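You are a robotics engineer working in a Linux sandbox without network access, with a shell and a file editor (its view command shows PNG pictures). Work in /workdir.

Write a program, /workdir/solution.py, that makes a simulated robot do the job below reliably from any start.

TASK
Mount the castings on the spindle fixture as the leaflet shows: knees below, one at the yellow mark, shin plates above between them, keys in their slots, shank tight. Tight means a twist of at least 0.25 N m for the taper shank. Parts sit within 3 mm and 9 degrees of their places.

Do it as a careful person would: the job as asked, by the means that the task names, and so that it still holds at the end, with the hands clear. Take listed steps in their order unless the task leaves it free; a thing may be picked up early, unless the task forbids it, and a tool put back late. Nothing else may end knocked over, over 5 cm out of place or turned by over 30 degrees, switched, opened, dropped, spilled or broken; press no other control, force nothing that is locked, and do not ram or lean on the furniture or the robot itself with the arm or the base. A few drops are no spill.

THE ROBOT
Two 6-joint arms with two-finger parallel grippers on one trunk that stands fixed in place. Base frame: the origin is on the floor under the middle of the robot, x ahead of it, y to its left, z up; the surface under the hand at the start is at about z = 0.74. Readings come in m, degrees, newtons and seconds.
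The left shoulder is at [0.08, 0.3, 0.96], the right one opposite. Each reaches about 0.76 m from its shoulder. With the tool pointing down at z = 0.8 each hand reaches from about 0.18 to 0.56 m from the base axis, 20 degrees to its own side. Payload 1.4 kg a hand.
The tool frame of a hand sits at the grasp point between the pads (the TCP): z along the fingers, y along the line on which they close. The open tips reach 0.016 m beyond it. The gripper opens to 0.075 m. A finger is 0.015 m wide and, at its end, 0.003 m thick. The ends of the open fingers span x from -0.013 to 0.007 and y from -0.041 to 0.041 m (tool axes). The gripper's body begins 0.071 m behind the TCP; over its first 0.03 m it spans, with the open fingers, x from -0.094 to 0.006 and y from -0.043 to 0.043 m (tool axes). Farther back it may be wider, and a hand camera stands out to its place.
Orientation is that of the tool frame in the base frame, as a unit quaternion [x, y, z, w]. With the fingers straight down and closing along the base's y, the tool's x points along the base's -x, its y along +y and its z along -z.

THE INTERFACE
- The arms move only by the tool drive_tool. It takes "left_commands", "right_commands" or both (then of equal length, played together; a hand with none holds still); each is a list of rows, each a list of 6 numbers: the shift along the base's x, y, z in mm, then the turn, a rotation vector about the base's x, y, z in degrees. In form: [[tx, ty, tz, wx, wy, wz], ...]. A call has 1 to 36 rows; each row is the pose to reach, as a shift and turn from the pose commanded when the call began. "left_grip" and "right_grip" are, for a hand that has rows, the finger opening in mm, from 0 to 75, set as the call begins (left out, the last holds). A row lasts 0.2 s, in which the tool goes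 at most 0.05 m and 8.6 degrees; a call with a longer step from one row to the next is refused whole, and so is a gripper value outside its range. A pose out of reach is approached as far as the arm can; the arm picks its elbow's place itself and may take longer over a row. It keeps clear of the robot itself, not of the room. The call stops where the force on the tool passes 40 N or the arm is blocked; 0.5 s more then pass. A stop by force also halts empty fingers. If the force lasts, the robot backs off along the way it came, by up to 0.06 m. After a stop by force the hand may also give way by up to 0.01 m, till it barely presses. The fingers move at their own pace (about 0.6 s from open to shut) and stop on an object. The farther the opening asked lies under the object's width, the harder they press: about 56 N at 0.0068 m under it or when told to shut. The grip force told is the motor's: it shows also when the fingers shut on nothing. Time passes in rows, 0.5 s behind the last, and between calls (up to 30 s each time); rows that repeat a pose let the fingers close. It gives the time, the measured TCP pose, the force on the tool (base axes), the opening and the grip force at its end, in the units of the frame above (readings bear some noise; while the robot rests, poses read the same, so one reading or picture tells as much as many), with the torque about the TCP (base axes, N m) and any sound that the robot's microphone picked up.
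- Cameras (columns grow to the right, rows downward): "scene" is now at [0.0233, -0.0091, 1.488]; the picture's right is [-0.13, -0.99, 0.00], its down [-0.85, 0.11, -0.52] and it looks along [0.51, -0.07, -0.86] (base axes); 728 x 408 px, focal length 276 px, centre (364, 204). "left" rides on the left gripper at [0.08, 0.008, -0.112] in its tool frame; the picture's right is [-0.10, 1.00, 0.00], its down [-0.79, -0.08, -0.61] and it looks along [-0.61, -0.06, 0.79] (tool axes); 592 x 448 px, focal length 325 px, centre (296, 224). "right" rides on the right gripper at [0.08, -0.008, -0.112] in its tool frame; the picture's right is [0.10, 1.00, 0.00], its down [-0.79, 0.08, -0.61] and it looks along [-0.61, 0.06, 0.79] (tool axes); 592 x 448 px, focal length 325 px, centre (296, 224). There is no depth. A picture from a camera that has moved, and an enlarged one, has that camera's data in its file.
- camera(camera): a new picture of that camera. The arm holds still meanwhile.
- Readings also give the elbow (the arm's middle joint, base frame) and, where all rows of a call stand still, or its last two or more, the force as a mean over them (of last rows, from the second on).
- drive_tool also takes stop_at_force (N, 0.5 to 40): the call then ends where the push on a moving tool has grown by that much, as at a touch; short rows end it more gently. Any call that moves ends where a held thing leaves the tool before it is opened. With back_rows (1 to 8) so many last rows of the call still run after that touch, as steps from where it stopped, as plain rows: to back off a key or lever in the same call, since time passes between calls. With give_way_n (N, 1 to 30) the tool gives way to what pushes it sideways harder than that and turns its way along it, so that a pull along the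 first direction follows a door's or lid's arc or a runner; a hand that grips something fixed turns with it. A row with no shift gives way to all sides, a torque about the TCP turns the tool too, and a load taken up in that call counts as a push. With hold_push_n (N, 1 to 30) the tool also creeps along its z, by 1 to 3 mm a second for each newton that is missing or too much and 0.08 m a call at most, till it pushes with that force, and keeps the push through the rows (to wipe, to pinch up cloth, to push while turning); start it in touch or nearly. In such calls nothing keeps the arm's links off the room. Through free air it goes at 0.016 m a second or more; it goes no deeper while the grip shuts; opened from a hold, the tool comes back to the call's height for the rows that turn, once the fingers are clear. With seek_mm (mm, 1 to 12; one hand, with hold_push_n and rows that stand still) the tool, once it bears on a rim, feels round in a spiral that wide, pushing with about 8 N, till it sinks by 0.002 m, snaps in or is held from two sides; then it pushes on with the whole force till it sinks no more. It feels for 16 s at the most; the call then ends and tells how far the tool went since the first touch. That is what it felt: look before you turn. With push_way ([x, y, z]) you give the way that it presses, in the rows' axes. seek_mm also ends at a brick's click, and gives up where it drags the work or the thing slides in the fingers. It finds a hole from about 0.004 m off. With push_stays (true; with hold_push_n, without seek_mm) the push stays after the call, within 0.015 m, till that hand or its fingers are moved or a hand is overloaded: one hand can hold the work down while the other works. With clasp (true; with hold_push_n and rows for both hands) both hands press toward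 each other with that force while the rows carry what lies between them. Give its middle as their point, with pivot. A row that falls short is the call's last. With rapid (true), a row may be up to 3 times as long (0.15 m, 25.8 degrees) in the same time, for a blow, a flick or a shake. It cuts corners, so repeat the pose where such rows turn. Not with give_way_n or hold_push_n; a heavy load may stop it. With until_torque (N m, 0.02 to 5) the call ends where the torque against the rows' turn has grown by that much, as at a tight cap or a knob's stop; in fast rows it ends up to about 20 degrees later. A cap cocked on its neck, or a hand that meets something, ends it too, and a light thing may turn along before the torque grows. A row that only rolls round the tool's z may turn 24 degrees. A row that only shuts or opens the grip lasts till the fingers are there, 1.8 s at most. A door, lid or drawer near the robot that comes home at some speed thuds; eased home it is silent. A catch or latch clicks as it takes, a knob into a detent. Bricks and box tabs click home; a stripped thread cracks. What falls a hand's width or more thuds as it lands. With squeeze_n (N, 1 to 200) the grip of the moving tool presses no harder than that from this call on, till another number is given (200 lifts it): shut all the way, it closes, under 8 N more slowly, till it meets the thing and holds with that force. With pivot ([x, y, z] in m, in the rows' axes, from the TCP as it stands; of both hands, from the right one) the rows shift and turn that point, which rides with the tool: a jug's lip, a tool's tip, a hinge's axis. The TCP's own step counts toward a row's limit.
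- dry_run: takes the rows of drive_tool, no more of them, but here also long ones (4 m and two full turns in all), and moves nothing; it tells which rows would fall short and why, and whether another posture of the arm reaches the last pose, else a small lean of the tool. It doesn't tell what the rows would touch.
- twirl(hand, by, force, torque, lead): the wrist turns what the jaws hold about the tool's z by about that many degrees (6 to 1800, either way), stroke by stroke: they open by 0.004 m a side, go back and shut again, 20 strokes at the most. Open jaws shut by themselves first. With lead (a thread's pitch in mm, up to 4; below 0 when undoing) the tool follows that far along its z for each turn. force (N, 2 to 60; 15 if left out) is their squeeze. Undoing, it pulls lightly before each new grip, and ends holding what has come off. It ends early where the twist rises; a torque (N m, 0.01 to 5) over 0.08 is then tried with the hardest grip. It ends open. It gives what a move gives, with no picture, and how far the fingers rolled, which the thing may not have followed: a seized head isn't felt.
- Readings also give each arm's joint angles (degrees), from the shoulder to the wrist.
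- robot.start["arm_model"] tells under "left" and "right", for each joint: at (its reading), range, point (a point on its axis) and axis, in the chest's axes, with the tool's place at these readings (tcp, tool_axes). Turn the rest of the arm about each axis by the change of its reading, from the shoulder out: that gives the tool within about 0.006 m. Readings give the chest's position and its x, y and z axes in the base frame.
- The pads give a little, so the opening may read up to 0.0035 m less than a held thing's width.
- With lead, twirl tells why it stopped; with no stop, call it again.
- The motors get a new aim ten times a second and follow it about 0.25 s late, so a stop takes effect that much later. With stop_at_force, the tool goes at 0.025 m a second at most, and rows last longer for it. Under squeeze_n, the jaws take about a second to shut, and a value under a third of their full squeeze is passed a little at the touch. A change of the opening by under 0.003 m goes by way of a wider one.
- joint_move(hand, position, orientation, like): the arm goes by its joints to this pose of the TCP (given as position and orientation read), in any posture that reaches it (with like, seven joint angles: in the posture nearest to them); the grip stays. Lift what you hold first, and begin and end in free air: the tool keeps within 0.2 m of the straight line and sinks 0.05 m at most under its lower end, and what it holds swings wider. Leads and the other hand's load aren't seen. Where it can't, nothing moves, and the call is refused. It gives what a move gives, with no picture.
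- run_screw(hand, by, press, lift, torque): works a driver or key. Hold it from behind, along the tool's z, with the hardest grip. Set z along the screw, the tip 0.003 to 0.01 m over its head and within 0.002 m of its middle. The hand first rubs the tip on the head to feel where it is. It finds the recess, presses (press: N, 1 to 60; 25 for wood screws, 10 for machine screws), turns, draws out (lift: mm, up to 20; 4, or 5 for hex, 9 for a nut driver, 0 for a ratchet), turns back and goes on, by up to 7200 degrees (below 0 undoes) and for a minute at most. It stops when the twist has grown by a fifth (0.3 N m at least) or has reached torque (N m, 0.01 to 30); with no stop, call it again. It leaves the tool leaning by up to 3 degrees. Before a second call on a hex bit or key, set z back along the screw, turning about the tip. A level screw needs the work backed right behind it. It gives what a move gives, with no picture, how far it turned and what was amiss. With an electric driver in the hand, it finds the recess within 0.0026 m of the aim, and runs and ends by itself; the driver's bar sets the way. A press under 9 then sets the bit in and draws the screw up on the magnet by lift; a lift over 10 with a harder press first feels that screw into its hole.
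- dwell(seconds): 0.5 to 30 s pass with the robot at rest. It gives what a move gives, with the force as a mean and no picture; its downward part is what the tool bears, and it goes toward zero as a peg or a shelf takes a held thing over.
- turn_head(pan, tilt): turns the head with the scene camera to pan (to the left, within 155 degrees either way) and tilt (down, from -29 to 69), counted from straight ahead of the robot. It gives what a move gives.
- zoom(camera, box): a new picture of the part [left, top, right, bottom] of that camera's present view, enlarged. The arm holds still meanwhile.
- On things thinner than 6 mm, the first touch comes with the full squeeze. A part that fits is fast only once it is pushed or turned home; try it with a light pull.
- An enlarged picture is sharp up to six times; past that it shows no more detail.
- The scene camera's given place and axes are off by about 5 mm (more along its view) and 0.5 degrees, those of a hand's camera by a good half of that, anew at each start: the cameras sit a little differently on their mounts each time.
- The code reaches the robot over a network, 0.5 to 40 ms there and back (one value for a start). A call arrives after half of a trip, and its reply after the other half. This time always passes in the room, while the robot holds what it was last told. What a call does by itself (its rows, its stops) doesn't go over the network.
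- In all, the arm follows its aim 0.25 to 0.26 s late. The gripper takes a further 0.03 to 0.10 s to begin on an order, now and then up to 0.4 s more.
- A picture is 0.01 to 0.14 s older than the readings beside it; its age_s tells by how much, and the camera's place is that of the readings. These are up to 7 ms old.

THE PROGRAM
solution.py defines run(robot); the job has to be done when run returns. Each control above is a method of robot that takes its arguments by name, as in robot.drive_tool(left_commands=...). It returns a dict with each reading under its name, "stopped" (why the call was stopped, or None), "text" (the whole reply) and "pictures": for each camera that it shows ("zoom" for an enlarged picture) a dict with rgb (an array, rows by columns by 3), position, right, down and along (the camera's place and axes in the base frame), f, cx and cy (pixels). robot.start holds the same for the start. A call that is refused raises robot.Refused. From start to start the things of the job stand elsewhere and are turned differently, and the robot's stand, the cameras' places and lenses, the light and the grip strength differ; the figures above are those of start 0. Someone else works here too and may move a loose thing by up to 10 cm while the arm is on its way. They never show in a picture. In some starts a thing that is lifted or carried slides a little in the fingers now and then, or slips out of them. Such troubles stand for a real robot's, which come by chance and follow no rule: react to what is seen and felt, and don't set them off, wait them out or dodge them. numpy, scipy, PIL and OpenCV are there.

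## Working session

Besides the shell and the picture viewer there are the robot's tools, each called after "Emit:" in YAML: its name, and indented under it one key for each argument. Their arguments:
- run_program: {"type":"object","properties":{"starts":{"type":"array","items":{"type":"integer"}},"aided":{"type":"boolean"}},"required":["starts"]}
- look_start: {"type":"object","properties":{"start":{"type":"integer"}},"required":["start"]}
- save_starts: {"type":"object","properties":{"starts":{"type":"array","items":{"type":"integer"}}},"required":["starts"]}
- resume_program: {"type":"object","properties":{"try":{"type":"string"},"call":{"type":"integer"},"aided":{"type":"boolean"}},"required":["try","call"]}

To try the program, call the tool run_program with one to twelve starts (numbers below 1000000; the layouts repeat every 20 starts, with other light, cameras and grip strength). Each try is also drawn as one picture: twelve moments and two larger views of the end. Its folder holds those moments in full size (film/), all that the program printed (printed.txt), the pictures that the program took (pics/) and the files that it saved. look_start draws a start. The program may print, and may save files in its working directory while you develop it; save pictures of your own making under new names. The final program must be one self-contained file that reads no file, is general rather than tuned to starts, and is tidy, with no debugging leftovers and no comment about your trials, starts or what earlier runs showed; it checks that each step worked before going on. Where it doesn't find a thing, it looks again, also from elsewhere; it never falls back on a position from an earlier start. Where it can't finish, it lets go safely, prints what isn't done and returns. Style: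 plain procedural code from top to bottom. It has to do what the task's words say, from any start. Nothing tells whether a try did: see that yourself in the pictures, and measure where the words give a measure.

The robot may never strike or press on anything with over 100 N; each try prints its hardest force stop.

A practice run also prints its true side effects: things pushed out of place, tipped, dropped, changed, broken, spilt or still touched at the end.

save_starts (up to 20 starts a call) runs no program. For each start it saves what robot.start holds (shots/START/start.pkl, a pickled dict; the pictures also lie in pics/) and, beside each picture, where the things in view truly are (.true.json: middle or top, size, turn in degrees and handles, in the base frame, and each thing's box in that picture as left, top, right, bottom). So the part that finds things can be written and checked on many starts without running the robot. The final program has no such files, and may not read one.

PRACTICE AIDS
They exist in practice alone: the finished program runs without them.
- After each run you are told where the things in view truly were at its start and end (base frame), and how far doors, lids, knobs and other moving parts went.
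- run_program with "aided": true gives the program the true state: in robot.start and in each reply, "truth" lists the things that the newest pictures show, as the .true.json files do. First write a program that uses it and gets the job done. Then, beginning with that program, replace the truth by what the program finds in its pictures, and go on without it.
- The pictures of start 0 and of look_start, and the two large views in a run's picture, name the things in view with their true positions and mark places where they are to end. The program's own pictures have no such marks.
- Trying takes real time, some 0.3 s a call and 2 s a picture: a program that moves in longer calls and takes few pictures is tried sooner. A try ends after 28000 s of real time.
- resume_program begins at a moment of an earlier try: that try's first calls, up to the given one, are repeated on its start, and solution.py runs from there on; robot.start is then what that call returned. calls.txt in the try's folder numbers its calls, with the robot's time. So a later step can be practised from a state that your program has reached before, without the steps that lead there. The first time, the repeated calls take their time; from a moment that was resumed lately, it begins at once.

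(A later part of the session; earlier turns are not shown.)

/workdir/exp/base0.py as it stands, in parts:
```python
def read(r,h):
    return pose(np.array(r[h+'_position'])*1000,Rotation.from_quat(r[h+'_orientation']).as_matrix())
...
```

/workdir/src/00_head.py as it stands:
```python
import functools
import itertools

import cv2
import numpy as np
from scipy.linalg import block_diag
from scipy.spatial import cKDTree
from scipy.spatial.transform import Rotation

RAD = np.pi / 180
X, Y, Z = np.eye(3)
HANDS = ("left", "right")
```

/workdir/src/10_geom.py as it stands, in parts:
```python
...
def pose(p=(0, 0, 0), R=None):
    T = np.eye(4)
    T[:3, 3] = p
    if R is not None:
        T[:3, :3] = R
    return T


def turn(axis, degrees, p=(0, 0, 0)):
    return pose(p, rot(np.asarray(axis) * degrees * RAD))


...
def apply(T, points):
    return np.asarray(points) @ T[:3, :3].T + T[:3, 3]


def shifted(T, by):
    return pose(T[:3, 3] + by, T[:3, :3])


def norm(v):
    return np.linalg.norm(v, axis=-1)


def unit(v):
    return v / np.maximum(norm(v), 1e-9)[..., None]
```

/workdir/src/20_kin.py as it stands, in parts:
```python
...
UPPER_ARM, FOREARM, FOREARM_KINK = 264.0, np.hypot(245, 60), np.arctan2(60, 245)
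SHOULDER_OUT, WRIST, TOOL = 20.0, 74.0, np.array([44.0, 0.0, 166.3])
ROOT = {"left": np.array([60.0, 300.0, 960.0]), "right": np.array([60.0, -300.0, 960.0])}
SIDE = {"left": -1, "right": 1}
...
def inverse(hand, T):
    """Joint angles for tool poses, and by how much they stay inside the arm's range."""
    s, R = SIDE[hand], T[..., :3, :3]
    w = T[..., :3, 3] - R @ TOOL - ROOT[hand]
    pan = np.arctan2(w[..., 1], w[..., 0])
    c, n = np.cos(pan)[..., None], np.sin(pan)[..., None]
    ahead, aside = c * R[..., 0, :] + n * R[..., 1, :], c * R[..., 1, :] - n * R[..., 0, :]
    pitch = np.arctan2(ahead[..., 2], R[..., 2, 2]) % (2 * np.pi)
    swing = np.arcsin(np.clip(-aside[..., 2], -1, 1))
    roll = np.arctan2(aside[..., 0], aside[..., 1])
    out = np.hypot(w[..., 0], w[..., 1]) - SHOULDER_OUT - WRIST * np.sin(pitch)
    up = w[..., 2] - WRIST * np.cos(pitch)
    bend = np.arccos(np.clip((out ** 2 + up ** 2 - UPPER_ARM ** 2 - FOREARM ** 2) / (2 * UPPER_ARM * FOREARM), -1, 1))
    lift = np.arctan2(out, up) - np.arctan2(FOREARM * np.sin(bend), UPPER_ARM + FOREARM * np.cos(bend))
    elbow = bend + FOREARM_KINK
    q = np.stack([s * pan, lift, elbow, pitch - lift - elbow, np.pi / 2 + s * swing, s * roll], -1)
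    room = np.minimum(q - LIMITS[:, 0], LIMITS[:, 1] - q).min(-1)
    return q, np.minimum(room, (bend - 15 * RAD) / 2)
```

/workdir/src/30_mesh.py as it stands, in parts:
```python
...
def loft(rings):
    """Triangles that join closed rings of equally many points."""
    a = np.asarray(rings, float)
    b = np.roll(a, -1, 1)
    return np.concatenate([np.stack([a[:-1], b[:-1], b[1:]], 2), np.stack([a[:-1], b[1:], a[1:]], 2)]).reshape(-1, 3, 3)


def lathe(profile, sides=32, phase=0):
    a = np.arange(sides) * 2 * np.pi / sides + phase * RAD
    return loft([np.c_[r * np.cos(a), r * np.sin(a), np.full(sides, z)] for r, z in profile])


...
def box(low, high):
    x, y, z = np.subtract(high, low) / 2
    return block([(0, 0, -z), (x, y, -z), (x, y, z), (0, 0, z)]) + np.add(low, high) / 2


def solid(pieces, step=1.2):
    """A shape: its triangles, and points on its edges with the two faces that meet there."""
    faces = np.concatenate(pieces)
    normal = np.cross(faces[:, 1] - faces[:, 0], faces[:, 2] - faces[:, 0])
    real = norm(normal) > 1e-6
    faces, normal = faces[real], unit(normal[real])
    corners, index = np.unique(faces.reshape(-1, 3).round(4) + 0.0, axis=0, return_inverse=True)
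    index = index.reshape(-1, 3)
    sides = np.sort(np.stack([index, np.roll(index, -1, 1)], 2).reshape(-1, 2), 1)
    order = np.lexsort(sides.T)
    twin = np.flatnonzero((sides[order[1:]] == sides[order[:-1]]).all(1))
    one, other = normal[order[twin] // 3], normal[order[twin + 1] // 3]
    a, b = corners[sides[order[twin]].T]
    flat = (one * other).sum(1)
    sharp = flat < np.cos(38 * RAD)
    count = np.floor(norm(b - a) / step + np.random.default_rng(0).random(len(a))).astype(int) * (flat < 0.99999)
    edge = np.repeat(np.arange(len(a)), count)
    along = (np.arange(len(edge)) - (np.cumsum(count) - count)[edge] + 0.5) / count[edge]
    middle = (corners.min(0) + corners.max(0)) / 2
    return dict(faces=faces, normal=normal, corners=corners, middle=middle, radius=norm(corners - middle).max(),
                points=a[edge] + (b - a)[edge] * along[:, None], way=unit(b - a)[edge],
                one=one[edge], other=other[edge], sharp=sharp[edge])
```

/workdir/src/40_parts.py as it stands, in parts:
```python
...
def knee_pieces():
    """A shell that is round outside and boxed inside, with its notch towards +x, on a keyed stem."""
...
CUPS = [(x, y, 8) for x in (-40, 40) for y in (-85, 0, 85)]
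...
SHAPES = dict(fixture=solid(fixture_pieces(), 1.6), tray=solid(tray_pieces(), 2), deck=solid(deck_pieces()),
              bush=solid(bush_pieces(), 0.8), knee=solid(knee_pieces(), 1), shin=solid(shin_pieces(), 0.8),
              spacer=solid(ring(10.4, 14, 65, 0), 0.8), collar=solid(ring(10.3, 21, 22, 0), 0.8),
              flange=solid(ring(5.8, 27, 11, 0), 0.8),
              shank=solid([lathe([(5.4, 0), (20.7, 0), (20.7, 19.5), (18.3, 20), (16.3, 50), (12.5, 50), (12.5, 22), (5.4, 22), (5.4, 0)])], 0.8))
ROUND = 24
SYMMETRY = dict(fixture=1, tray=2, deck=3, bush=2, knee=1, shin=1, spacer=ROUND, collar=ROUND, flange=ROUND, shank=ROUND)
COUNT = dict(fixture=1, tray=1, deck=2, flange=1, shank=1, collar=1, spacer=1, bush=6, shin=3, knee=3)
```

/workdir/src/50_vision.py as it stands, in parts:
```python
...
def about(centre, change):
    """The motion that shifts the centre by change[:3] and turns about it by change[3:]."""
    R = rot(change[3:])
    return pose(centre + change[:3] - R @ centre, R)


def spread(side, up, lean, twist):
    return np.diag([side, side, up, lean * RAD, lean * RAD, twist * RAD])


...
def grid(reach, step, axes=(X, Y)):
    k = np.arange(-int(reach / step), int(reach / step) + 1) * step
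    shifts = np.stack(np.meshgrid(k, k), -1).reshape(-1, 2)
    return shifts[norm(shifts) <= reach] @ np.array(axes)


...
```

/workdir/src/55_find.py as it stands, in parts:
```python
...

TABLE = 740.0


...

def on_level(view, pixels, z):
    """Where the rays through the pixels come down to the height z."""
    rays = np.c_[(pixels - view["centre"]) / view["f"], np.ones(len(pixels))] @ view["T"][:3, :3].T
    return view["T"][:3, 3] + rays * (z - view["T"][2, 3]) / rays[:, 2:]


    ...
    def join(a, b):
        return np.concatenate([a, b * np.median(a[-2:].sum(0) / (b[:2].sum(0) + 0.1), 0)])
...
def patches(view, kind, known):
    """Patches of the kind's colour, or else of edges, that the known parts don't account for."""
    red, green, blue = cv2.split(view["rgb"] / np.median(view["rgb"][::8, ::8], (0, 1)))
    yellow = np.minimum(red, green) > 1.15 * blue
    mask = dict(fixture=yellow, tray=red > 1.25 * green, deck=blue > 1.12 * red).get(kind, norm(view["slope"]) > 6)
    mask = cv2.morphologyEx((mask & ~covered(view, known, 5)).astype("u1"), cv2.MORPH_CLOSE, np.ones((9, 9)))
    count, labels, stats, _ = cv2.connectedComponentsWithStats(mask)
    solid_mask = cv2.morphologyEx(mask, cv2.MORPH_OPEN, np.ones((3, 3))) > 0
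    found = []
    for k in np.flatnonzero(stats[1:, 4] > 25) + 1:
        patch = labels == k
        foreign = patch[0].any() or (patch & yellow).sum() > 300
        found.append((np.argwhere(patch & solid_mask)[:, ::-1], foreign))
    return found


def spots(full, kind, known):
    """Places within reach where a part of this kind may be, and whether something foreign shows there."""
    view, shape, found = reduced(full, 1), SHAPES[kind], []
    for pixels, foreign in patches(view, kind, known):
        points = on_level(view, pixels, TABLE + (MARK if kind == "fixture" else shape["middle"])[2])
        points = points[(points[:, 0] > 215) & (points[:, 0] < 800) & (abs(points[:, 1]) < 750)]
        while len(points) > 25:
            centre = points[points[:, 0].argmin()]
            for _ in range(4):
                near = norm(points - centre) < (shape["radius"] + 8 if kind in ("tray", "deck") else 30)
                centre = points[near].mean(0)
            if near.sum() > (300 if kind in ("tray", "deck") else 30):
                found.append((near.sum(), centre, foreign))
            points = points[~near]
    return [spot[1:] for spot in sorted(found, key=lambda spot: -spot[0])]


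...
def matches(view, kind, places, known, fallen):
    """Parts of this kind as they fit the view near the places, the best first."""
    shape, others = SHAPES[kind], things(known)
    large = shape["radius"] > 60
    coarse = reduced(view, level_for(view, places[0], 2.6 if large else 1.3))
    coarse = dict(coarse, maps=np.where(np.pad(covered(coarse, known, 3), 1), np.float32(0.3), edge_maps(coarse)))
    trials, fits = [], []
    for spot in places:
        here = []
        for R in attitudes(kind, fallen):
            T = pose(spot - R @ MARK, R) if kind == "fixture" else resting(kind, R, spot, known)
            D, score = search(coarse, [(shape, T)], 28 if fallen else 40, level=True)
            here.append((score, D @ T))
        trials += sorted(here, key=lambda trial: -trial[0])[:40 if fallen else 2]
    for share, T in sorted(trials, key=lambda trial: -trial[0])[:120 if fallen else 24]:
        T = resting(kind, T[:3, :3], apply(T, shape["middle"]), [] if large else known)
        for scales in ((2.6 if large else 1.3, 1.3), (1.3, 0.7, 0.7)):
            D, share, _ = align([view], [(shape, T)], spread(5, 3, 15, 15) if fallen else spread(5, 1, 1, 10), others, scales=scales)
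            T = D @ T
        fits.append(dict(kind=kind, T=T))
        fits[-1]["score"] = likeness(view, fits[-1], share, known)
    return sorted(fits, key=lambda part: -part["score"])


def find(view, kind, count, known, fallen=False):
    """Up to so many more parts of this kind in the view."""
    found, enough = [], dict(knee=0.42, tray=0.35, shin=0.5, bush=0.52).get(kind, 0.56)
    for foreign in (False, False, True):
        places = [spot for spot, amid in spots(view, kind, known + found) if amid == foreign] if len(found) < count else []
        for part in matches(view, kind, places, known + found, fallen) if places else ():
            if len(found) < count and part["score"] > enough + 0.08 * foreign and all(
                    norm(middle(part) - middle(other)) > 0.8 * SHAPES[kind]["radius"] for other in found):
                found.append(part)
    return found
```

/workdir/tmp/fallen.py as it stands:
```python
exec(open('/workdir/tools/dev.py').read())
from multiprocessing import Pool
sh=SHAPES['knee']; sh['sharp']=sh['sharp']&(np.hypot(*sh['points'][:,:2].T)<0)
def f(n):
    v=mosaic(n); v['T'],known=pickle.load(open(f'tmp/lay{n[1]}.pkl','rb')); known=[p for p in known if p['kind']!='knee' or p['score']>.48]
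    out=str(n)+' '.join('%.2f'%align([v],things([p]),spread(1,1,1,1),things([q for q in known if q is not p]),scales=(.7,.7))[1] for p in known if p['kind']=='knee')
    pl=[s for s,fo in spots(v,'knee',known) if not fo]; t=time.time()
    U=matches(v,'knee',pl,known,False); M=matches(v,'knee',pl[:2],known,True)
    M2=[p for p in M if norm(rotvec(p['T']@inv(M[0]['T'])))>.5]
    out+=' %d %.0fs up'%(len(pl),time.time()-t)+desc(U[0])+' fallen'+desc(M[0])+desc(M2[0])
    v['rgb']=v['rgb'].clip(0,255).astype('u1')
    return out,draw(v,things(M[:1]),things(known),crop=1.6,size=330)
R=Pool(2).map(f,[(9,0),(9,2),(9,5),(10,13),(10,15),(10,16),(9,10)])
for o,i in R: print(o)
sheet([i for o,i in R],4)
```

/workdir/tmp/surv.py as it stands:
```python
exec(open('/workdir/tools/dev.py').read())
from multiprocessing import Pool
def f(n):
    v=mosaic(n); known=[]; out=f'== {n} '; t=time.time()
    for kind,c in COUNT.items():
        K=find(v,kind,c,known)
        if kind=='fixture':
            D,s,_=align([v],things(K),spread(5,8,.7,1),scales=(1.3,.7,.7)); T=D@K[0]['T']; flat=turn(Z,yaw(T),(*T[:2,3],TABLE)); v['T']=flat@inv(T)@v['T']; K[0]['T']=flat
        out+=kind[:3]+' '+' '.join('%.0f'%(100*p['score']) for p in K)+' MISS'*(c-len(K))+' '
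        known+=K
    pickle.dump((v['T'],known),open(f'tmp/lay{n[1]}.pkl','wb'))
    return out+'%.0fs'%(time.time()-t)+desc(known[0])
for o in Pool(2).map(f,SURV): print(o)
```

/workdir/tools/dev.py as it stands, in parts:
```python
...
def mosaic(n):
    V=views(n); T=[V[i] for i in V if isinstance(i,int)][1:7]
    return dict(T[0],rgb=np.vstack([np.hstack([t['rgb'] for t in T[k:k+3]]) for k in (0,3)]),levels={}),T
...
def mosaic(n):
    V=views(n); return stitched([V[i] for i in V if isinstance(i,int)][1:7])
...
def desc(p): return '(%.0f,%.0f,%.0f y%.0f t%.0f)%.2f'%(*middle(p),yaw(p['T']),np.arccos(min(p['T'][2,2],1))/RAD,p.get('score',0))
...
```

View /workdir/tmp/a.png

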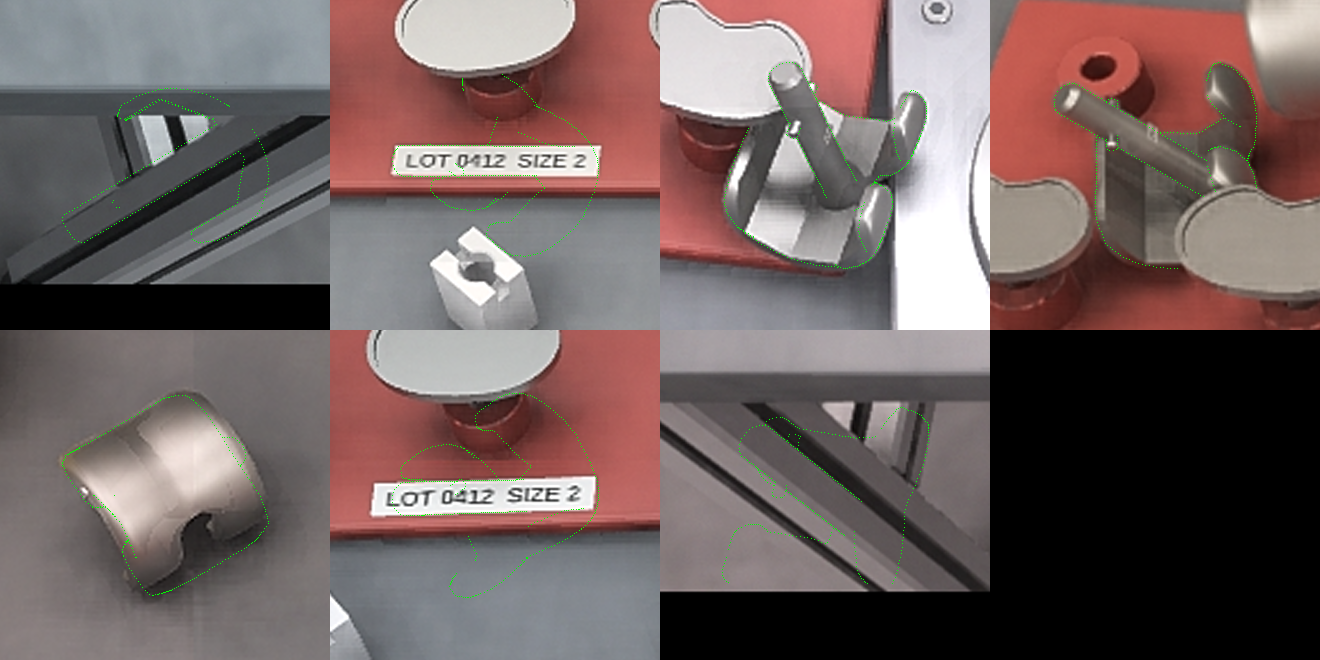

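```bash
cd /workdir; python3 - <<'E'
s=open('src/55_find.py').read()
s=s.replace("foreign = patch[0].any() or","foreign = patch[[0, -1]].any() or")
s=s.replace("found.append((near.sum(), centre, foreign))","found.append((near.sum() * np.linalg.eigvalsh(np.cov(points[near].T))[1], centre, foreign))")
s=s.replace("spread(5, 1, 1, 10)","spread(5, 1, 0.2, 10)").replace("knee=0.42","knee=0.5")
open('src/55_find.py','w').write(s)
s=open('src/30_mesh.py').read()
s=s.replace('''def solid(pieces, step=1.2):
    """A shape: its triangles, and points on its edges with the two faces that meet there."""''','''def thinned(points, step):
    return points[np.unique(np.floor(points / step), axis=0, return_index=True)[1]]


def solid(pieces, step=1.2, crease=38):
    """A shape: its triangles, points on its skin, and points on its edges with the two faces that meet there."""''').replace("np.cos(38 * RAD)","np.cos(crease * RAD)")
s=s.replace('''    real = norm(normal) > 1e-6
''','''    real, random = norm(normal) > 1e-6, np.random.default_rng(0)
    patches = np.repeat(faces, np.ceil(norm(normal) / 5).astype(int), 0)
    skin = np.einsum("ij,ijk->ik", random.dirichlet((1, 1, 1), len(patches)), patches)
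''').replace("np.random.default_rng(0).random(len(a))","random.random(len(a))").replace('''one=one[edge], other=other[edge], sharp=sharp[edge])''','''one=one[edge], other=other[edge], sharp=sharp[edge], skin=thinned(np.r_[corners, skin], 3))''')
open('src/30_mesh.py','w').write(s)
s=open('src/40_parts.py').read()
s=s.replace("solid(knee_pieces(), 1)","solid(knee_pieces(), 1, 180)")
s=s[:s.index("ROUND = 24")]+'''COUNT = dict(fixture=1, tray=1, deck=2, flange=1, shank=1, collar=1, spacer=1, bush=6, shin=3, knee=3)
CASTINGS = ("knee", "shin")


def symmetries(kind):
    """The motions that leave a part as it is."""
    count = dict(deck=3, bush=2, knee=1, shin=1).get(kind, 24)
    turns = np.array([turn(Z, 360 * k / count) for k in range(count)])
    flip = turn(X, 180, 2 * SHAPES[kind]["middle"])
    return np.r_[turns, flip @ turns] if kind in ("spacer", "collar", "flange") else turns


def things(parts):
    return [(SHAPES[part["kind"]], part["T"]) for part in parts]


def middle(part):
    return apply(part["T"], SHAPES[part["kind"]]["middle"])


'''
open('src/40_parts.py','w').write(s)
s=open('src/55_find.py').read()
s=s.replace(s[s.index("TABLE = 740.0"):s.index("def on_level")],"")
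open('src/55_find.py','w').write(s)
open('src/00_head.py','a').write("TABLE = 740.0\n")
s=open('src/20_kin.py').read()
s=s.replace("return q, np.minimum(room, (bend - 15 * RAD) / 2)","return q, np.minimum(room / RAD - 3, (bend / RAD - 14) / 2)").replace("by how much they stay","by how many degrees they stay")
s+='''

def arm_line(hand, T):
    """Points along the arm from the wrist to the elbow, for tool poses."""
    q = inverse(hand, T)[0]
    pan, lift, pitch = SIDE[hand] * q[..., :1], q[..., 1:2], q[..., 1:4].sum(-1, keepdims=True)
    out = np.cos(pan) * X + np.sin(pan) * Y
    elbow = ROOT[hand] + out * (SHOULDER_OUT + UPPER_ARM * np.sin(lift)) + Z * UPPER_ARM * np.cos(lift)
    wrist = T[..., :3, 3] - T[..., :3, :3] @ TOOL
    hinge = wrist - WRIST * (out * np.sin(pitch) + Z * np.cos(pitch))
    return np.stack([wrist, (wrist + hinge) / 2, *np.linspace(hinge, elbow, 7)], -2)


'''
open('src/20_kin.py','w').write(s)
E
cat > src/45_hand.py <<'E'
# ---------------------------------------------------------------- the gripper (tool axes) and the room it needs

def finger_piece():
    stations = ((-68, -94, 20.3), (-54, -94, 20.3), (-47, -69, 18.6), (-29, -44, 11.7), (-16, -33, 6.8), (16, -6, 2.5))
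    rings = [[(6.5 + z / 92, thick, z), (back, thick, z), (back, 0, z), (6.5 + z / 92, 0, z)] for z, back, thick in stations]
    return loft([[np.mean(rings[0], 0)] * 4, *rings, [np.mean(rings[-1], 0)] * 4])


FINGERS = solid([finger_piece()]), solid([(finger_piece() * (1, -1, 1))[:, ::-1]])
PALM = solid([box((-94, -43, -86), (6, 43, -68)), box((-92, -14, -108), (-70, 14, -85)),
              lathe([(0, -150), (28, -150), (28, -86)], 12) - (44, 0, 0)], 3)
CAMERA = solid([apply(turn(Y, -38, (84, 0, -117)), box((-14, -20, -14), (14, 20, 14))),
                apply(turn(Y, -8, (30, 0, -125)), box((-50, -8, -5), (50, 8, 5)))], 3)
FINGER_POINTS = np.r_[thinned(FINGERS[0]["skin"][FINGERS[0]["skin"][:, 2] > -20], 6), thinned(FINGERS[0]["skin"], 16)]
BODY_POINTS = np.r_[thinned(PALM["skin"], 22), thinned(CAMERA["skin"], 13)]
ARM_RADIUS = 40
BALL = ARM_RADIUS * unit(np.random.default_rng(0).normal(size=(60, 3)))


def gripper_things(T, opening):
    return [(FINGERS[0], T @ pose(Y * opening / 2)), (FINGERS[1], T @ pose(-Y * opening / 2)), (PALM, T)]


def placed(T, points):
    return points @ T[..., :3, :3].swapaxes(-1, -2) + T[..., None, :3, 3]


def finger_points(opening):
    points = FINGER_POINTS + Y * np.asarray(opening)[..., None, None] / 2
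    return np.concatenate([points, points * (1, -1, 1)], -2)


def arm_points(hand, T, opening):
    return np.r_[apply(T, np.r_[finger_points(opening), BODY_POINTS]), (arm_line(hand, T)[:, None] + BALL).reshape(-1, 3)]


def obstacles(parts, *more):
    return cKDTree(np.concatenate([*(apply(T, shape["skin"]) for shape, T in things(parts)), *more]), balanced_tree=False)


def gap(points, tree, most):
    """How far each set of points keeps from the obstacles and the table."""
    return np.minimum(tree.query(points, distance_upper_bound=most)[0].min(-1), np.minimum(points[..., 2].min(-1) - TABLE + 4, most))


def clearances(hand, T, fingers, tree, most=20):
    """The gaps that the fingers and the rest of the arm keep, for tool poses."""
    arm = gap(arm_line(hand, T), tree, ARM_RADIUS + most) - ARM_RADIUS
    return gap(placed(T, fingers), tree, most), np.minimum(gap(placed(T, BODY_POINTS), tree, most), arm)


E
cat > src/60_plan.py <<'E'
# ---------------------------------------------------------------- choosing grasps, and stops on the way to change them

# Ways to hold a part: directions in which the tool may lean, a point of the part, its x and z on the pads,
# the part's width there, the height that the fingers stay above, and a cost.
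STEM_HOLD = (range(0, 360, 45), (0, 0, 8), (0, 9), 10, None, 1)
HOLDS = dict(
    deck=[((0, 180), (33, 0, 6), (0, 11), 17.8, 1.5, 0)],
    bush=[((0,), (0, 0, 26), (-1, 7), 24, 17.5, 0), ((90,), (0, 0, 26), (-1, 7), 19, 17.5, 0),
          ((0,), (0, 0, 25), (0, 17), 24, None, 3), ((90,), (0, 0, 25), (0, 17), 19, None, 3),
          ((0,), (0, 0, 8), (0, 11), 24, None, 2), ((90,), (0, 0, 8), (0, 11), 19, None, 2)],
    knee=[((0, 180), (0, 0, 44), (-3, 13), 50.6, None, 0), ((90, 270), (0, 0, 42), (-8, -10), 48, None, 1), STEM_HOLD],
    shin=[((0, 180), (1.5, 0, 42), (-3, 4), 59, None, 0), ((90, 270), (-1, 0, 42), (-9, -12), 36.8, None, 0), STEM_HOLD],
    spacer=[((0,), (0, 0, 50), (-2, 4), 28, None, 0), ((0,), (0, 0, 45), (0, 9), 28, None, 1)],
    collar=[((0,), (0, 0, 11), (0, 9), 42, 4, 0)],
    flange=[((0,), (0, 0, 4), (3, 13), 54, 1.5, 0)],
    shank=[((0,), (0, 0, 10), (1, 10), 41.4, 5, 0)])
STOP_COST, HANDOVER_COST = 3.0, 7.0


@functools.cache
def grasps(kind):
    """Tool poses in the part's axes, with the width and the cost of each."""
    tree, found = cKDTree(SHAPES[kind]["skin"]), []
    for ways, point, (x, z), width, floor, cost in HOLDS[kind]:
        for way, lean in itertools.product(ways, [*range(-170, 20, 10), *range(20, 60, 5), *range(60, 181, 10)]):
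            G = turn(Z, way, point) @ turn(Y, 180 - lean) @ pose((-x, 0, -z))
            if floor is not None and abs(lean) < 70:
                G = shifted(G, Z * max(floor - apply(G, FINGER_POINTS)[:, 2].min(), 0))
            if tree.query(apply(G, np.r_[finger_points(width + 7), finger_points(width + 16), BODY_POINTS]))[0].min() > 2.5:
                found.append((G, width, cost))
    return tuple(map(np.array, zip(*found)))


def opening_for(width, twist=0):
    return np.minimum(width + 16 + 0.7 * abs(twist), 75)


def shortfall(value, least, ample):
    return np.where(value < least, np.inf, np.maximum((ample - value) / (ample - least), 0) ** 2)


def stroke_costs(hand, tools, openings, rise, tree):
    """How awkward it is to go straight down to each of the tool poses; infinite where it can't be done."""
    heights = [pose(Z * z) for z in np.linspace(0, rise, int(rise / 40) + 2 if rise else 1)]
    q, room = inverse(hand, tools)
    room = np.minimum(room, inverse(hand, heights[-1] @ tools)[1])
    costs = 4 * shortfall(room, 0, 12) + 0.3 * (q[:, 4] - np.pi / 2) ** 2 + 0.1 * q[:, 5] ** 2
    tight = np.where(placed(tools, BODY_POINTS[::8])[..., 2].min(1) < TABLE, np.inf, 0)
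    for up in heights:
        k = np.flatnonzero(np.isfinite(costs + tight))
        fingers, body = clearances(hand, up @ tools[k], finger_points(openings[k]), tree)
        tight[k] = np.maximum(tight[k], 2 * shortfall(fingers, 2.5, 7) + 4 * shortfall(body, 6, 20))
    return costs + tight


def access(kind, site, tree, twists=(0,)):
    """For each hand and grasp at a site: the least cost, the pose of the part to grasp it as, and the opening.

    A part that stands free may be grasped askew by one of the twists: the closing fingers turn it."""
    G, widths, _ = grasps(kind)
    centre = apply(site["T"], SHAPES[kind]["middle"])
    poses = np.concatenate([about(centre, np.r_[0, 0, 0, 0, 0, a * RAD]) @ site["T"] @ symmetries(kind) for a in twists])
    askew = np.repeat(twists, len(poses) // len(twists))[:, None]
    tools, openings = (poses[:, None] @ G).reshape(-1, 4, 4), opening_for(widths, askew)
    costs = np.array([stroke_costs(hand, tools, openings.ravel(), site["rise"], tree).reshape(len(poses), -1) for hand in HANDS])
    costs = costs + abs(askew) / 4
    best = costs.argmin(1)
    return costs.min(1), poses[best], openings[best, np.arange(len(G))]


def site_on(support, offset, depth, rise):
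    """A place for a part on or in another: it goes in by the depth, and comes down from the height rise."""
    return dict(T=support["T"] @ offset, support=support, offset=offset, depth=depth, rise=rise)


def stops(part, others, tree):
    """Sites where the part can be left in order to grasp it anew."""
    fixture = others[0]["T"][:3, 3]
    if part["kind"] in CASTINGS:
        holes = [(other, cup, 15) for other in others if other["kind"] == "tray" for cup in CUPS]
        holes += [(other, (0, 0, 17.3), 16.7) for other in others if other["kind"] == "bush" and other.get("mounted")]
        taken = np.array([middle(other) for other in others if other["kind"] in CASTINGS])
        free = [hole for hole in holes if norm(taken - apply(hole[0]["T"], hole[1]) - 25 * Z).min() > 58]
        return [site_on(support, turn(Z, a, point), depth, 45) for support, point, depth in free
                for a in range(0, 360, 30) if a % 180 or support["kind"] == "tray"]
    need = SHAPES[part["kind"]]["radius"] + 15
    places = grid(300, 20) + (fixture[0] - 120, 0, TABLE)
    places = places[(places[:, 0] > fixture[0] - 160) & (places[:, 0] < fixture[0] + 40)]
    room = np.minimum(tree.query(places + 8 * Z)[0], need + 40)
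    merit = np.where(room > need, 3 * room - abs(places[:, 1]) - places[:, 0], -np.inf)
    sites = []
    while len(sites) < 12 and np.isfinite(merit.max()):
        place = places[merit.argmax()]
        merit[norm(places - place) < 70] = -np.inf
        sites += [dict(T=turn(Z, a, place), support=None, depth=0, rise=45) for a in (0, 45, 90, 135)]
    return sites


def handovers(kind, held, tree):
    """The costs of each hand's grasps if the part comes from the other hand, with that hand's grasp and the part's pose."""
    G, widths, _ = grasps(kind)
    poses = [pose((350, 0, 1040), R) for R in Rotation.random(150, 0).as_matrix()]
    reach = np.array([[4 * shortfall(inverse(hand, T @ G)[1], 5, 20) for T in poses] for hand in HANDS])
    takers = placed(G, np.concatenate([finger_points(opening_for(widths)), np.tile(BODY_POINTS, (len(G), 1, 1))], 1))
    costs, ways = np.full(held.shape, np.inf), {}
    for giver, g in zip(*np.nonzero(held < held.min() + 3)):
        apart = np.full(len(G), np.inf)
        k = np.flatnonzero(G[:, :3, 2] @ G[g, :3, 2] < -0.15)
        giving = cKDTree(apply(G[g], np.r_[finger_points(opening_for(widths[g])), BODY_POINTS]))
        apart[k] = 3 * shortfall(giving.query(takers[k], distance_upper_bound=20)[0].min(1), 5, 20)
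        total = held[giver, g] + reach[giver, :, g, None] + reach[1 - giver] + apart
        for j in np.flatnonzero(total.min(0) < costs[1 - giver]):
            costs[1 - giver, j], ways[1 - giver, j] = total[:, j].min(), (g, poses[total[:, j].argmin()])
    return costs + HANDOVER_COST, ways


def next_move(part, goal, others, tree, direct):
    """The first move of the cheapest way to bring the part to the goal, or None."""
    kind = part["kind"]
    G, widths, grasp_costs = grasps(kind)
    twists = (0, -12, 12, -24, 24) if kind in ("bush", "knee") else (0,)
    held, starts, openings = access(kind, dict(T=part["T"], rise=45), tree, twists)
    held = held + grasp_costs + part.get("shun", 0)
    arrive, ends, _ = access(kind, goal, tree)
    options = [(arrive, ends, goal)]
    if not direct and np.isfinite(held).any():
        between = [(*access(kind, site, tree)[:2], site) for site in stops(part, others, tree)]
        for _ in range(3):
            onward = np.min([costs for costs, _, _ in options], 0) + grasp_costs
            options[1:] = [(costs + STOP_COST + (costs + onward).min(), poses, site) for costs, poses, site in between]
    onward, ways = np.array([costs for costs, _, _ in options]), {}
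    total = held + onward
    if not direct and np.isfinite(held).any() and part["T"][2, 2] < 0.8:
        passed, passes = handovers(kind, held, tree)
        if (passed + grasp_costs + onward).min() < total.min():
            total, ways = passed + grasp_costs + onward, passes
    if not np.isfinite(total).any():
        return None
    k, h, g = np.unravel_index(total.argmin(), total.shape)
    move = dict(cost=total.min(), part=part, site=options[k][2], end=options[k][1][h, g], placer=HANDS[h])
    if ways:
        move["handover"] = dict(G=G[g], width=widths[g], T=ways[h, g][1])
        h, g = 1 - h, ways[h, g][0]
    return dict(move, hand=HANDS[h], grasp=(h, g), G=G[g], width=widths[g], start=starts[h, g], opening=openings[h, g])


def best_move(kind, goals, parts, clutter):
    """The cheapest next move for any loose part of this kind towards any of the goals."""
    moves = []
    for direct in (True, False):
        for part in [part for part in parts if part["kind"] == kind and not part.get("mounted")]:
            others = [other for other in parts if other is not part]
            tree = obstacles(others, clutter)
            moves += filter(None, [next_move(part, goal, others, tree, direct) for goal in goals])
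        if moves and min(move["cost"] for move in moves) < STOP_COST + 2:
            break
    return min(moves, key=lambda move: move["cost"], default=None)


E
timeout 250 python3 tmp/surv.py | grep -c MISS
cat > tmp/plan.py <<'E'
exec(open('/workdir/tools/dev.py').read())
from multiprocessing import Pool
def lean(m):
    T=m['end']@(m['handover']['G'] if 'handover' in m else m['G']); return np.arccos(-T[2,2])/RAD
def f(s):
    _,parts=pickle.load(open(f'tmp/lay{s}.pkl','rb')); out=[f'{s}:']; t=time.time(); fx=parts[0]
    def mount(kind,goal):
        out.append(kind[:2]+':')
        for k in range(5):
            m=best_move(kind,[goal],parts,np.zeros((0,3)))
            if not m: out[-1]+='XX'; p=dict(kind=kind,T=goal['T'],mounted=True); parts.append(p); return p
            sup=m['site']['support']
            out[-1]+=m['hand'][0].upper()+'H'*('handover' in m)+('%.0f'%m['cost'] if m['site'] is goal else sup['kind'][0] if sup else '_')
            m['part']['T']=m['site']['T']
            if m['site'] is goal: m['part']['mounted']=True; return m['part']
    sp=lambda z,a=0: site_on(fx,turn(Z,a,(0,0,z)),192-z,205-z)
    for z,a,c in((28,60,'knee'),(118,0,'shin')):
        d=mount('deck',sp(z,a))
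        B=[mount('bush',site_on(d,turn(Z,b)@turn(Z,180,(69,0,3.8)),13.7,35)) for b in (240,0,120)]
        for b in B: mount(c,site_on(b,pose((0,0,11.2)),22.8,45))
        if c=='knee': mount('spacer',sp(53))
    for k,z in(('collar',143),('flange',165),('shank',190)): mount(k,sp(z))
    return ' '.join(out)+' %.0fs'%(time.time()-t)
for o in Pool(2).imap(f,map(int,sys.argv[1:])): print(o,flush=True)
E
timeout 300 python3 tmp/plan.py 17 1 7 11
```

```text
0
17: de:R1 bu:R0 bu:L0 bu:L0 kn:LbR1 kn:R4 kn:L0 sp:L0 de:R1 bu:R0 bu:L2 bu:L2 sh:R0 sh:LtR0 sh:L0 co:R0 fl:R0 sh:R0 28s
1: de:R3 bu:R0 bu:L0 bu:L0 kn:LbL1 kn:L5 kn:L0 sp:L0 de:R1 bu:L0 bu:L0 bu:R0 sh:L0 sh:LbR0 sh:L0 co:R0 fl:R0 sh:L0 22s
7: de:R1 bu:R0 bu:L0 bu:R0 kn:LbR1 kn:LbR1 kn:R3 sp:R0 de:R1 bu:R0 bu:R0 bu:L1 sh:R1 sh:R0 sh:L0 co:R0 fl:R0 sh:R0 19s
11: de:R1 bu:R0 bu:L0 bu:L0 kn:LbRbR1 kn:LbL1 kn:L0 sp:R0 de:R1 bu:R0 bu:L_R0 bu:L0 sh:R0 sh:LbR0 sh:L0 co:R0 fl:R0 sh:R0 23smultiprocessing.pool.RemoteTraceback: 
"""
Traceback (most recent call last):
  File "/workdir/tmp/surv.py", line 6, in f
    K=find(v,kind,c,known)
  File "src/55_find.py", line 126, in find
    for part in matches(view, kind, places, known + found, fallen) if places else ():
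                ~~~~~~~^^^^^^^^^^^^^^^^^^^^^^^^^^^^^^^^^^^^^^^^^^^
  File "src/55_find.py", line 106, in matches
    for R in attitudes(kind, fallen):
             ~~~~~~~~~^^^^^^^^^^^^^^
  File "src/55_find.py", line 77, in attitudes
    return [rot(Z * a * RAD) for a in range(0, 360 // SYMMETRY[kind], step)]
                                                      ^^^^^^^^
NameError: name 'SYMMETRY' is not defined
"""

The above exception was the direct cause of the following exception:

Traceback (most recent call last):
  File "/workdir/tmp/surv.py", line 13, in <module>
    for o in Pool(2).map(f,SURV): print(o)
             ~~~~~~~~~~~^^^^^^^^
NameError: name 'SYMMETRY' is not defined
```

```bash
cd /workdir; sed -i 's|range(0, 360 // SYMMETRY\[kind\], step)|range(0, 360 // len(symmetries(kind)), step)|' src/55_find.py; sed -i 's/count = dict(deck=3, bush=2, knee=1, shin=1)/count = dict(fixture=1, tray=2, deck=3, bush=2, knee=1, shin=1)/' src/40_parts.py
timeout 250 python3 tmp/surv.py | sed 's/tra.*spa/ /'; timeout 300 python3 tmp/plan.py 0 2 3 4 5 6 8 9 10 13 15 16; timeout 100 python3 tmp/t2.py | grep dir | sed 's/.*off \[/[/'
```

```text
== (9, 0) fix 74   89 bus 74 72 68 67 66 65 shi 73 71 66 kne 64 61 MISS 14s(499,-99,837 y0 t0)0.74
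== (9, 1) fix 71   80 bus 73 72 70 68 67 67 shi 73 71 68 kne 67 61 61 12s(497,51,837 y0 t0)0.71
== (9, 2) fix 73   90 bus 75 72 68 67 67 65 shi 75 73 63 kne 67 65 55 8s(552,-109,837 y-0 t0)0.73
== (9, 3) fix 74   80 bus 77 75 75 75 75 74 shi 74 69 65 kne 69 65 56 8s(503,-2,837 y0 t0)0.74
== (9, 4) fix 73   85 bus 80 78 78 74 72 71 shi 72 71 68 kne 67 67 63 8s(508,98,837 y0 t0)0.73
== (9, 5) fix 73   90 bus 81 76 72 70 63 63 shi 72 68 65 kne 62 60 MISS 23s(454,-99,837 y0 t0)0.73
== (9, 6) fix 71   89 bus 78 73 73 68 67 65 shi 74 73 68 kne 67 62 59 14s(515,-50,837 y0 t0)0.71
== (9, 7) fix 73   89 bus 73 68 62 61 59 65 shi 71 69 67 kne 68 67 67 13s(556,-145,837 y0 t0)0.73
== (9, 8) fix 70   78 bus 76 72 70 69 69 53 shi 67 66 66 kne 66 66 64 8s(506,1,837 y0 t0)0.70
== (9, 9) fix 75   85 bus 80 76 72 71 71 69 shi 76 76 70 kne 67 65 62 9s(493,-48,837 y-0 t0)0.75
== (9, 10) fix 72   90 bus 75 71 68 68 68 66 shi 69 67 64 kne 64 56 55 11s(502,-100,837 y0 t0)0.72
== (9, 11) fix 74   84 bus 78 76 72 71 69 70 shi 74 74 69 kne 64 64 64 12s(557,-70,837 y-1 t0)0.74
== (10, 13) fix 74   83 bus 79 76 74 73 71 69 shi 72 71 62 kne 64 59 MISS 14s(509,3,837 y-0 t0)0.74
== (10, 15) fix 75   91 bus 77 75 72 70 69 67 shi 76 75 75 kne 67 63 MISS 13s(501,1,837 y0 t0)0.75
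== (10, 16) fix 74   91 bus 85 75 74 73 70 69 shi 75 72 67 kne 67 65 MISS 14s(508,-49,837 y0 t0)0.74
== (10, 17) fix 76   90 bus 80 80 79 78 71 MISS shi 74 74 73 kne 66 65 64 12s(457,-93,837 y1 t0)0.76
0: de:XX bu:R0 bu:L0 bu:R0 kn:LbR2 kn:LbR1 kn:XX sp:L0 de:R1 bu:L0 bu:L_R0 bu:R_R0 sh:R0 sh:LtR0 sh:L0 co:R0 fl:R0 sh:R0 35s
2: de:XX bu:R0 bu:L0 bu:R0 kn:RbR1 kn:LbR1 kn:L2 sp:R0 de:R1 bu:L0 bu:R4 bu:XX sh:R0 sh:LtR0 sh:L0 co:R0 fl:R0 sh:R0 21s
3: de:R3 bu:R0 bu:L0 bu:L0 kn:LbRbR1 kn:L3 kn:L0 sp:R0 de:R1 bu:R0 bu:L_R0 bu:L5 sh:L0 sh:LbR0 sh:L0 co:R0 fl:R0 sh:R0 33s
4: de:L1 bu:R0 bu:L0 bu:L0 kn:L5 kn:L1 kn:L0 sp:L0 de:R1 bu:L0 bu:L0 bu:L0 sh:L0 sh:LtL0 sh:L0 co:R0 fl:R0 sh:R0 20s
5: de:R1 bu:R0 bu:L0 bu:L0 kn:LbR1 kn:LbR1 kn:XX sp:L0 de:R1 bu:R0 bu:R0 bu:L3 sh:R0 sh:LbR0 sh:L0 co:R0 fl:R0 sh:R0 34s
6: de:R1 bu:R0 bu:L0 bu:L0 kn:LbR3 kn:L4 kn:L0 sp:R0 de:R1 bu:R0 bu:L2 bu:L7 sh:R0 sh:LtR0 sh:L0 co:R0 fl:R0 sh:R0 25s
8: de:R1 bu:R0 bu:L0 bu:L0 kn:LbR1 kn:L1 kn:L0 sp:R0 de:R1 bu:L0 bu:L7 bu:R7 sh:L0 sh:L0 sh:L0 co:R0 fl:L0 sh:R0 20s
9: de:R1 bu:R0 bu:L0 bu:L0 kn:LbR3 kn:LbL1 kn:L0 sp:L2 de:R1 bu:L0 bu:L1 bu:L0 sh:L1 sh:L0 sh:L0 co:R0 fl:R0 sh:R0 19s
10: de:R1 bu:R0 bu:L0 bu:R0 kn:RbR1 kn:LbR1 kn:L0 sp:L0 de:R1 bu:L0 bu:R1 bu:L7 sh:R0 sh:LtR0 sh:L0 co:R0 fl:R0 sh:R0 26s
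13: de:L1 bu:R0 bu:L0 bu:L0 kn:LbL4 kn:LbL1 kn:XX sp:L2 de:R1 bu:L0 bu:L0 bu:R0 sh:L0 sh:LbR0 sh:L0 co:R0 fl:R0 sh:R0 23s
15: de:R1 bu:R0 bu:L0 bu:L0 kn:LbRbR1 kn:LbL1 kn:XX sp:L0 de:R1 bu:L0 bu:R0 bu:L0 sh:L0 sh:LbR0 sh:L0 co:L0 fl:R0 sh:R0 27s
16: de:R1 bu:R0 bu:L0 bu:R0 kn:LbR3 kn:LtL1 kn:XX sp:R0 de:R1 bu:R0 bu:L1 bu:L10 sh:L1 sh:L0 sh:L0 co:R0 fl:R0 sh:R0 20s
[-0.07  0.32 -1.17  0.91 -0.31  2.  ] mnt [-0.59  3.08 -0.56] ex [ 0.   -0.08  0.57  0.01  1.13  0.1   0.14 -0.01  0.01 -0.01  0.11  0.06]
[ 0.09  0.01  0.56 -0.62  0.34  2.13] mnt [ 1.32  1.19 -1.39] ex [ 0.    0.06 -0.51  0.33  0.01 -0.27  0.11  0.04  0.01  0.01  0.03 -0.02]
[ 0.26 -0.05 -0.68  2.33  0.89 -2.78] mnt [-6.54  0.8   5.63] ex [ 0.    0.07  0.47  0.47 -0.71  0.03  0.14  0.04 -0.02 -0.04  0.04  0.05]
[-0.92 -0.33  0.57  0.15 -1.84 -0.82] mnt [-1.66 -3.33  4.54] ex [ 0.    0.09 -0.21  0.17 -0.05 -0.13  0.16  0.03  0.    0.01  0.12  0.04]
```

```bash
cd /workdir; python3 - <<'E'
s=open('src/60_plan.py').read()
s=s.replace("17.8, 1.5, 0)],","17.8, 1.5, 0), ((0, 180), (67, 0, 7), (0, 10), 33, 1.5, 1.5)],")
open('src/60_plan.py','w').write(s)
s=open('src/45_hand.py').read()
open('src/45_hand.py','w').write(s.replace('thinned(PALM["skin"], 22)','thinned(PALM["skin"], 17)'))
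E
cat > tmp/t.py <<'E'
exec(open('/workdir/tools/dev.py').read())
print(len(FINGER_POINTS),len(BODY_POINTS),{k:len(grasps(k)[0]) for k in HOLDS})
for n in (10,17),(9,8):
    v=mosaic(n); v['T'],known=pickle.load(open(f'tmp/lay{n[1]}.pkl','rb')); print([desc(p) for p in known if p['kind']=='bush'])
    known=[p for p in known if p['kind'] not in CASTINGS and (p['kind']!='bush' or p['score']>.6)]
    S=spots(v,'bush',known)
    for f in (0,1):
        pl=[s for s,fo in S if fo==f]; print(len(pl),[desc(p) for p in matches(v,'bush',pl,known,False)[:2]])
    P=(303,359,757) if n[1]==17 else (307,85,757)
    print([(s,fo) for s,fo in S if norm(s-P)<50],[desc(p) for p in matches(v,'bush',[np.array(P)],known,False)[:2]])
E
timeout 100 python3 tmp/t.py; timeout 200 python3 tmp/plan.py 0 2
```

```text
118 240 {'deck': 93, 'bush': 240, 'knee': 291, 'shin': 302, 'spacer': 80, 'collar': 40, 'flange': 40, 'shank': 40}
['(361,325,757 y111 t0)0.80', '(307,367,757 y48 t1)0.80', '(392,140,757 y15 t1)0.79', '(478,25,757 y-13 t0)0.78', '(338,126,757 y159 t0)0.71']
28 ['(558,-29,758 y175 t0)0.49', '(558,-29,758 y-5 t0)0.49']
85 ['(786,-697,757 y46 t1)0.55', '(800,-711,758 y46 t1)0.52']
[] ['(306,367,757 y48 t1)0.00', '(306,367,757 y48 t1)0.00']
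['(361,391,757 y129 t0)0.76', '(435,501,757 y72 t0)0.72', '(624,83,757 y149 t0)0.70', '(314,86,757 y30 t0)0.69', '(379,36,757 y123 t0)0.69', '(645,-16,757 y176 t0)0.53']
27 ['(645,-16,757 y176 t0)0.53', '(645,-16,757 y-5 t0)0.51']
69 ['(748,-194,757 y164 t0)0.49', '(784,-181,757 y-18 t0)0.38']
[(array([265.9 ,  77.18, 757.  ]), np.True_)] ['(314,86,757 y30 t0)0.00', '(314,86,757 y30 t0)0.00']
0: de:R2 bu:R0 bu:L0 bu:R0 kn:LbR2 kn:LbR1 kn:XX sp:L0 de:XX bu:L0 bu:L_R0 bu:R_R0 sh:R0 sh:LtR0 sh:L0 co:R0 fl:R0 sh:R0 43s
2: de:R2 bu:R0 bu:L0 bu:R0 kn:RbR1 kn:LbR1 kn:L2 sp:L0 de:R1 bu:L0 bu:L_R0 bu:XX sh:R0 sh:LtR0 sh:L0 co:R0 fl:R0 sh:R0 27s
```

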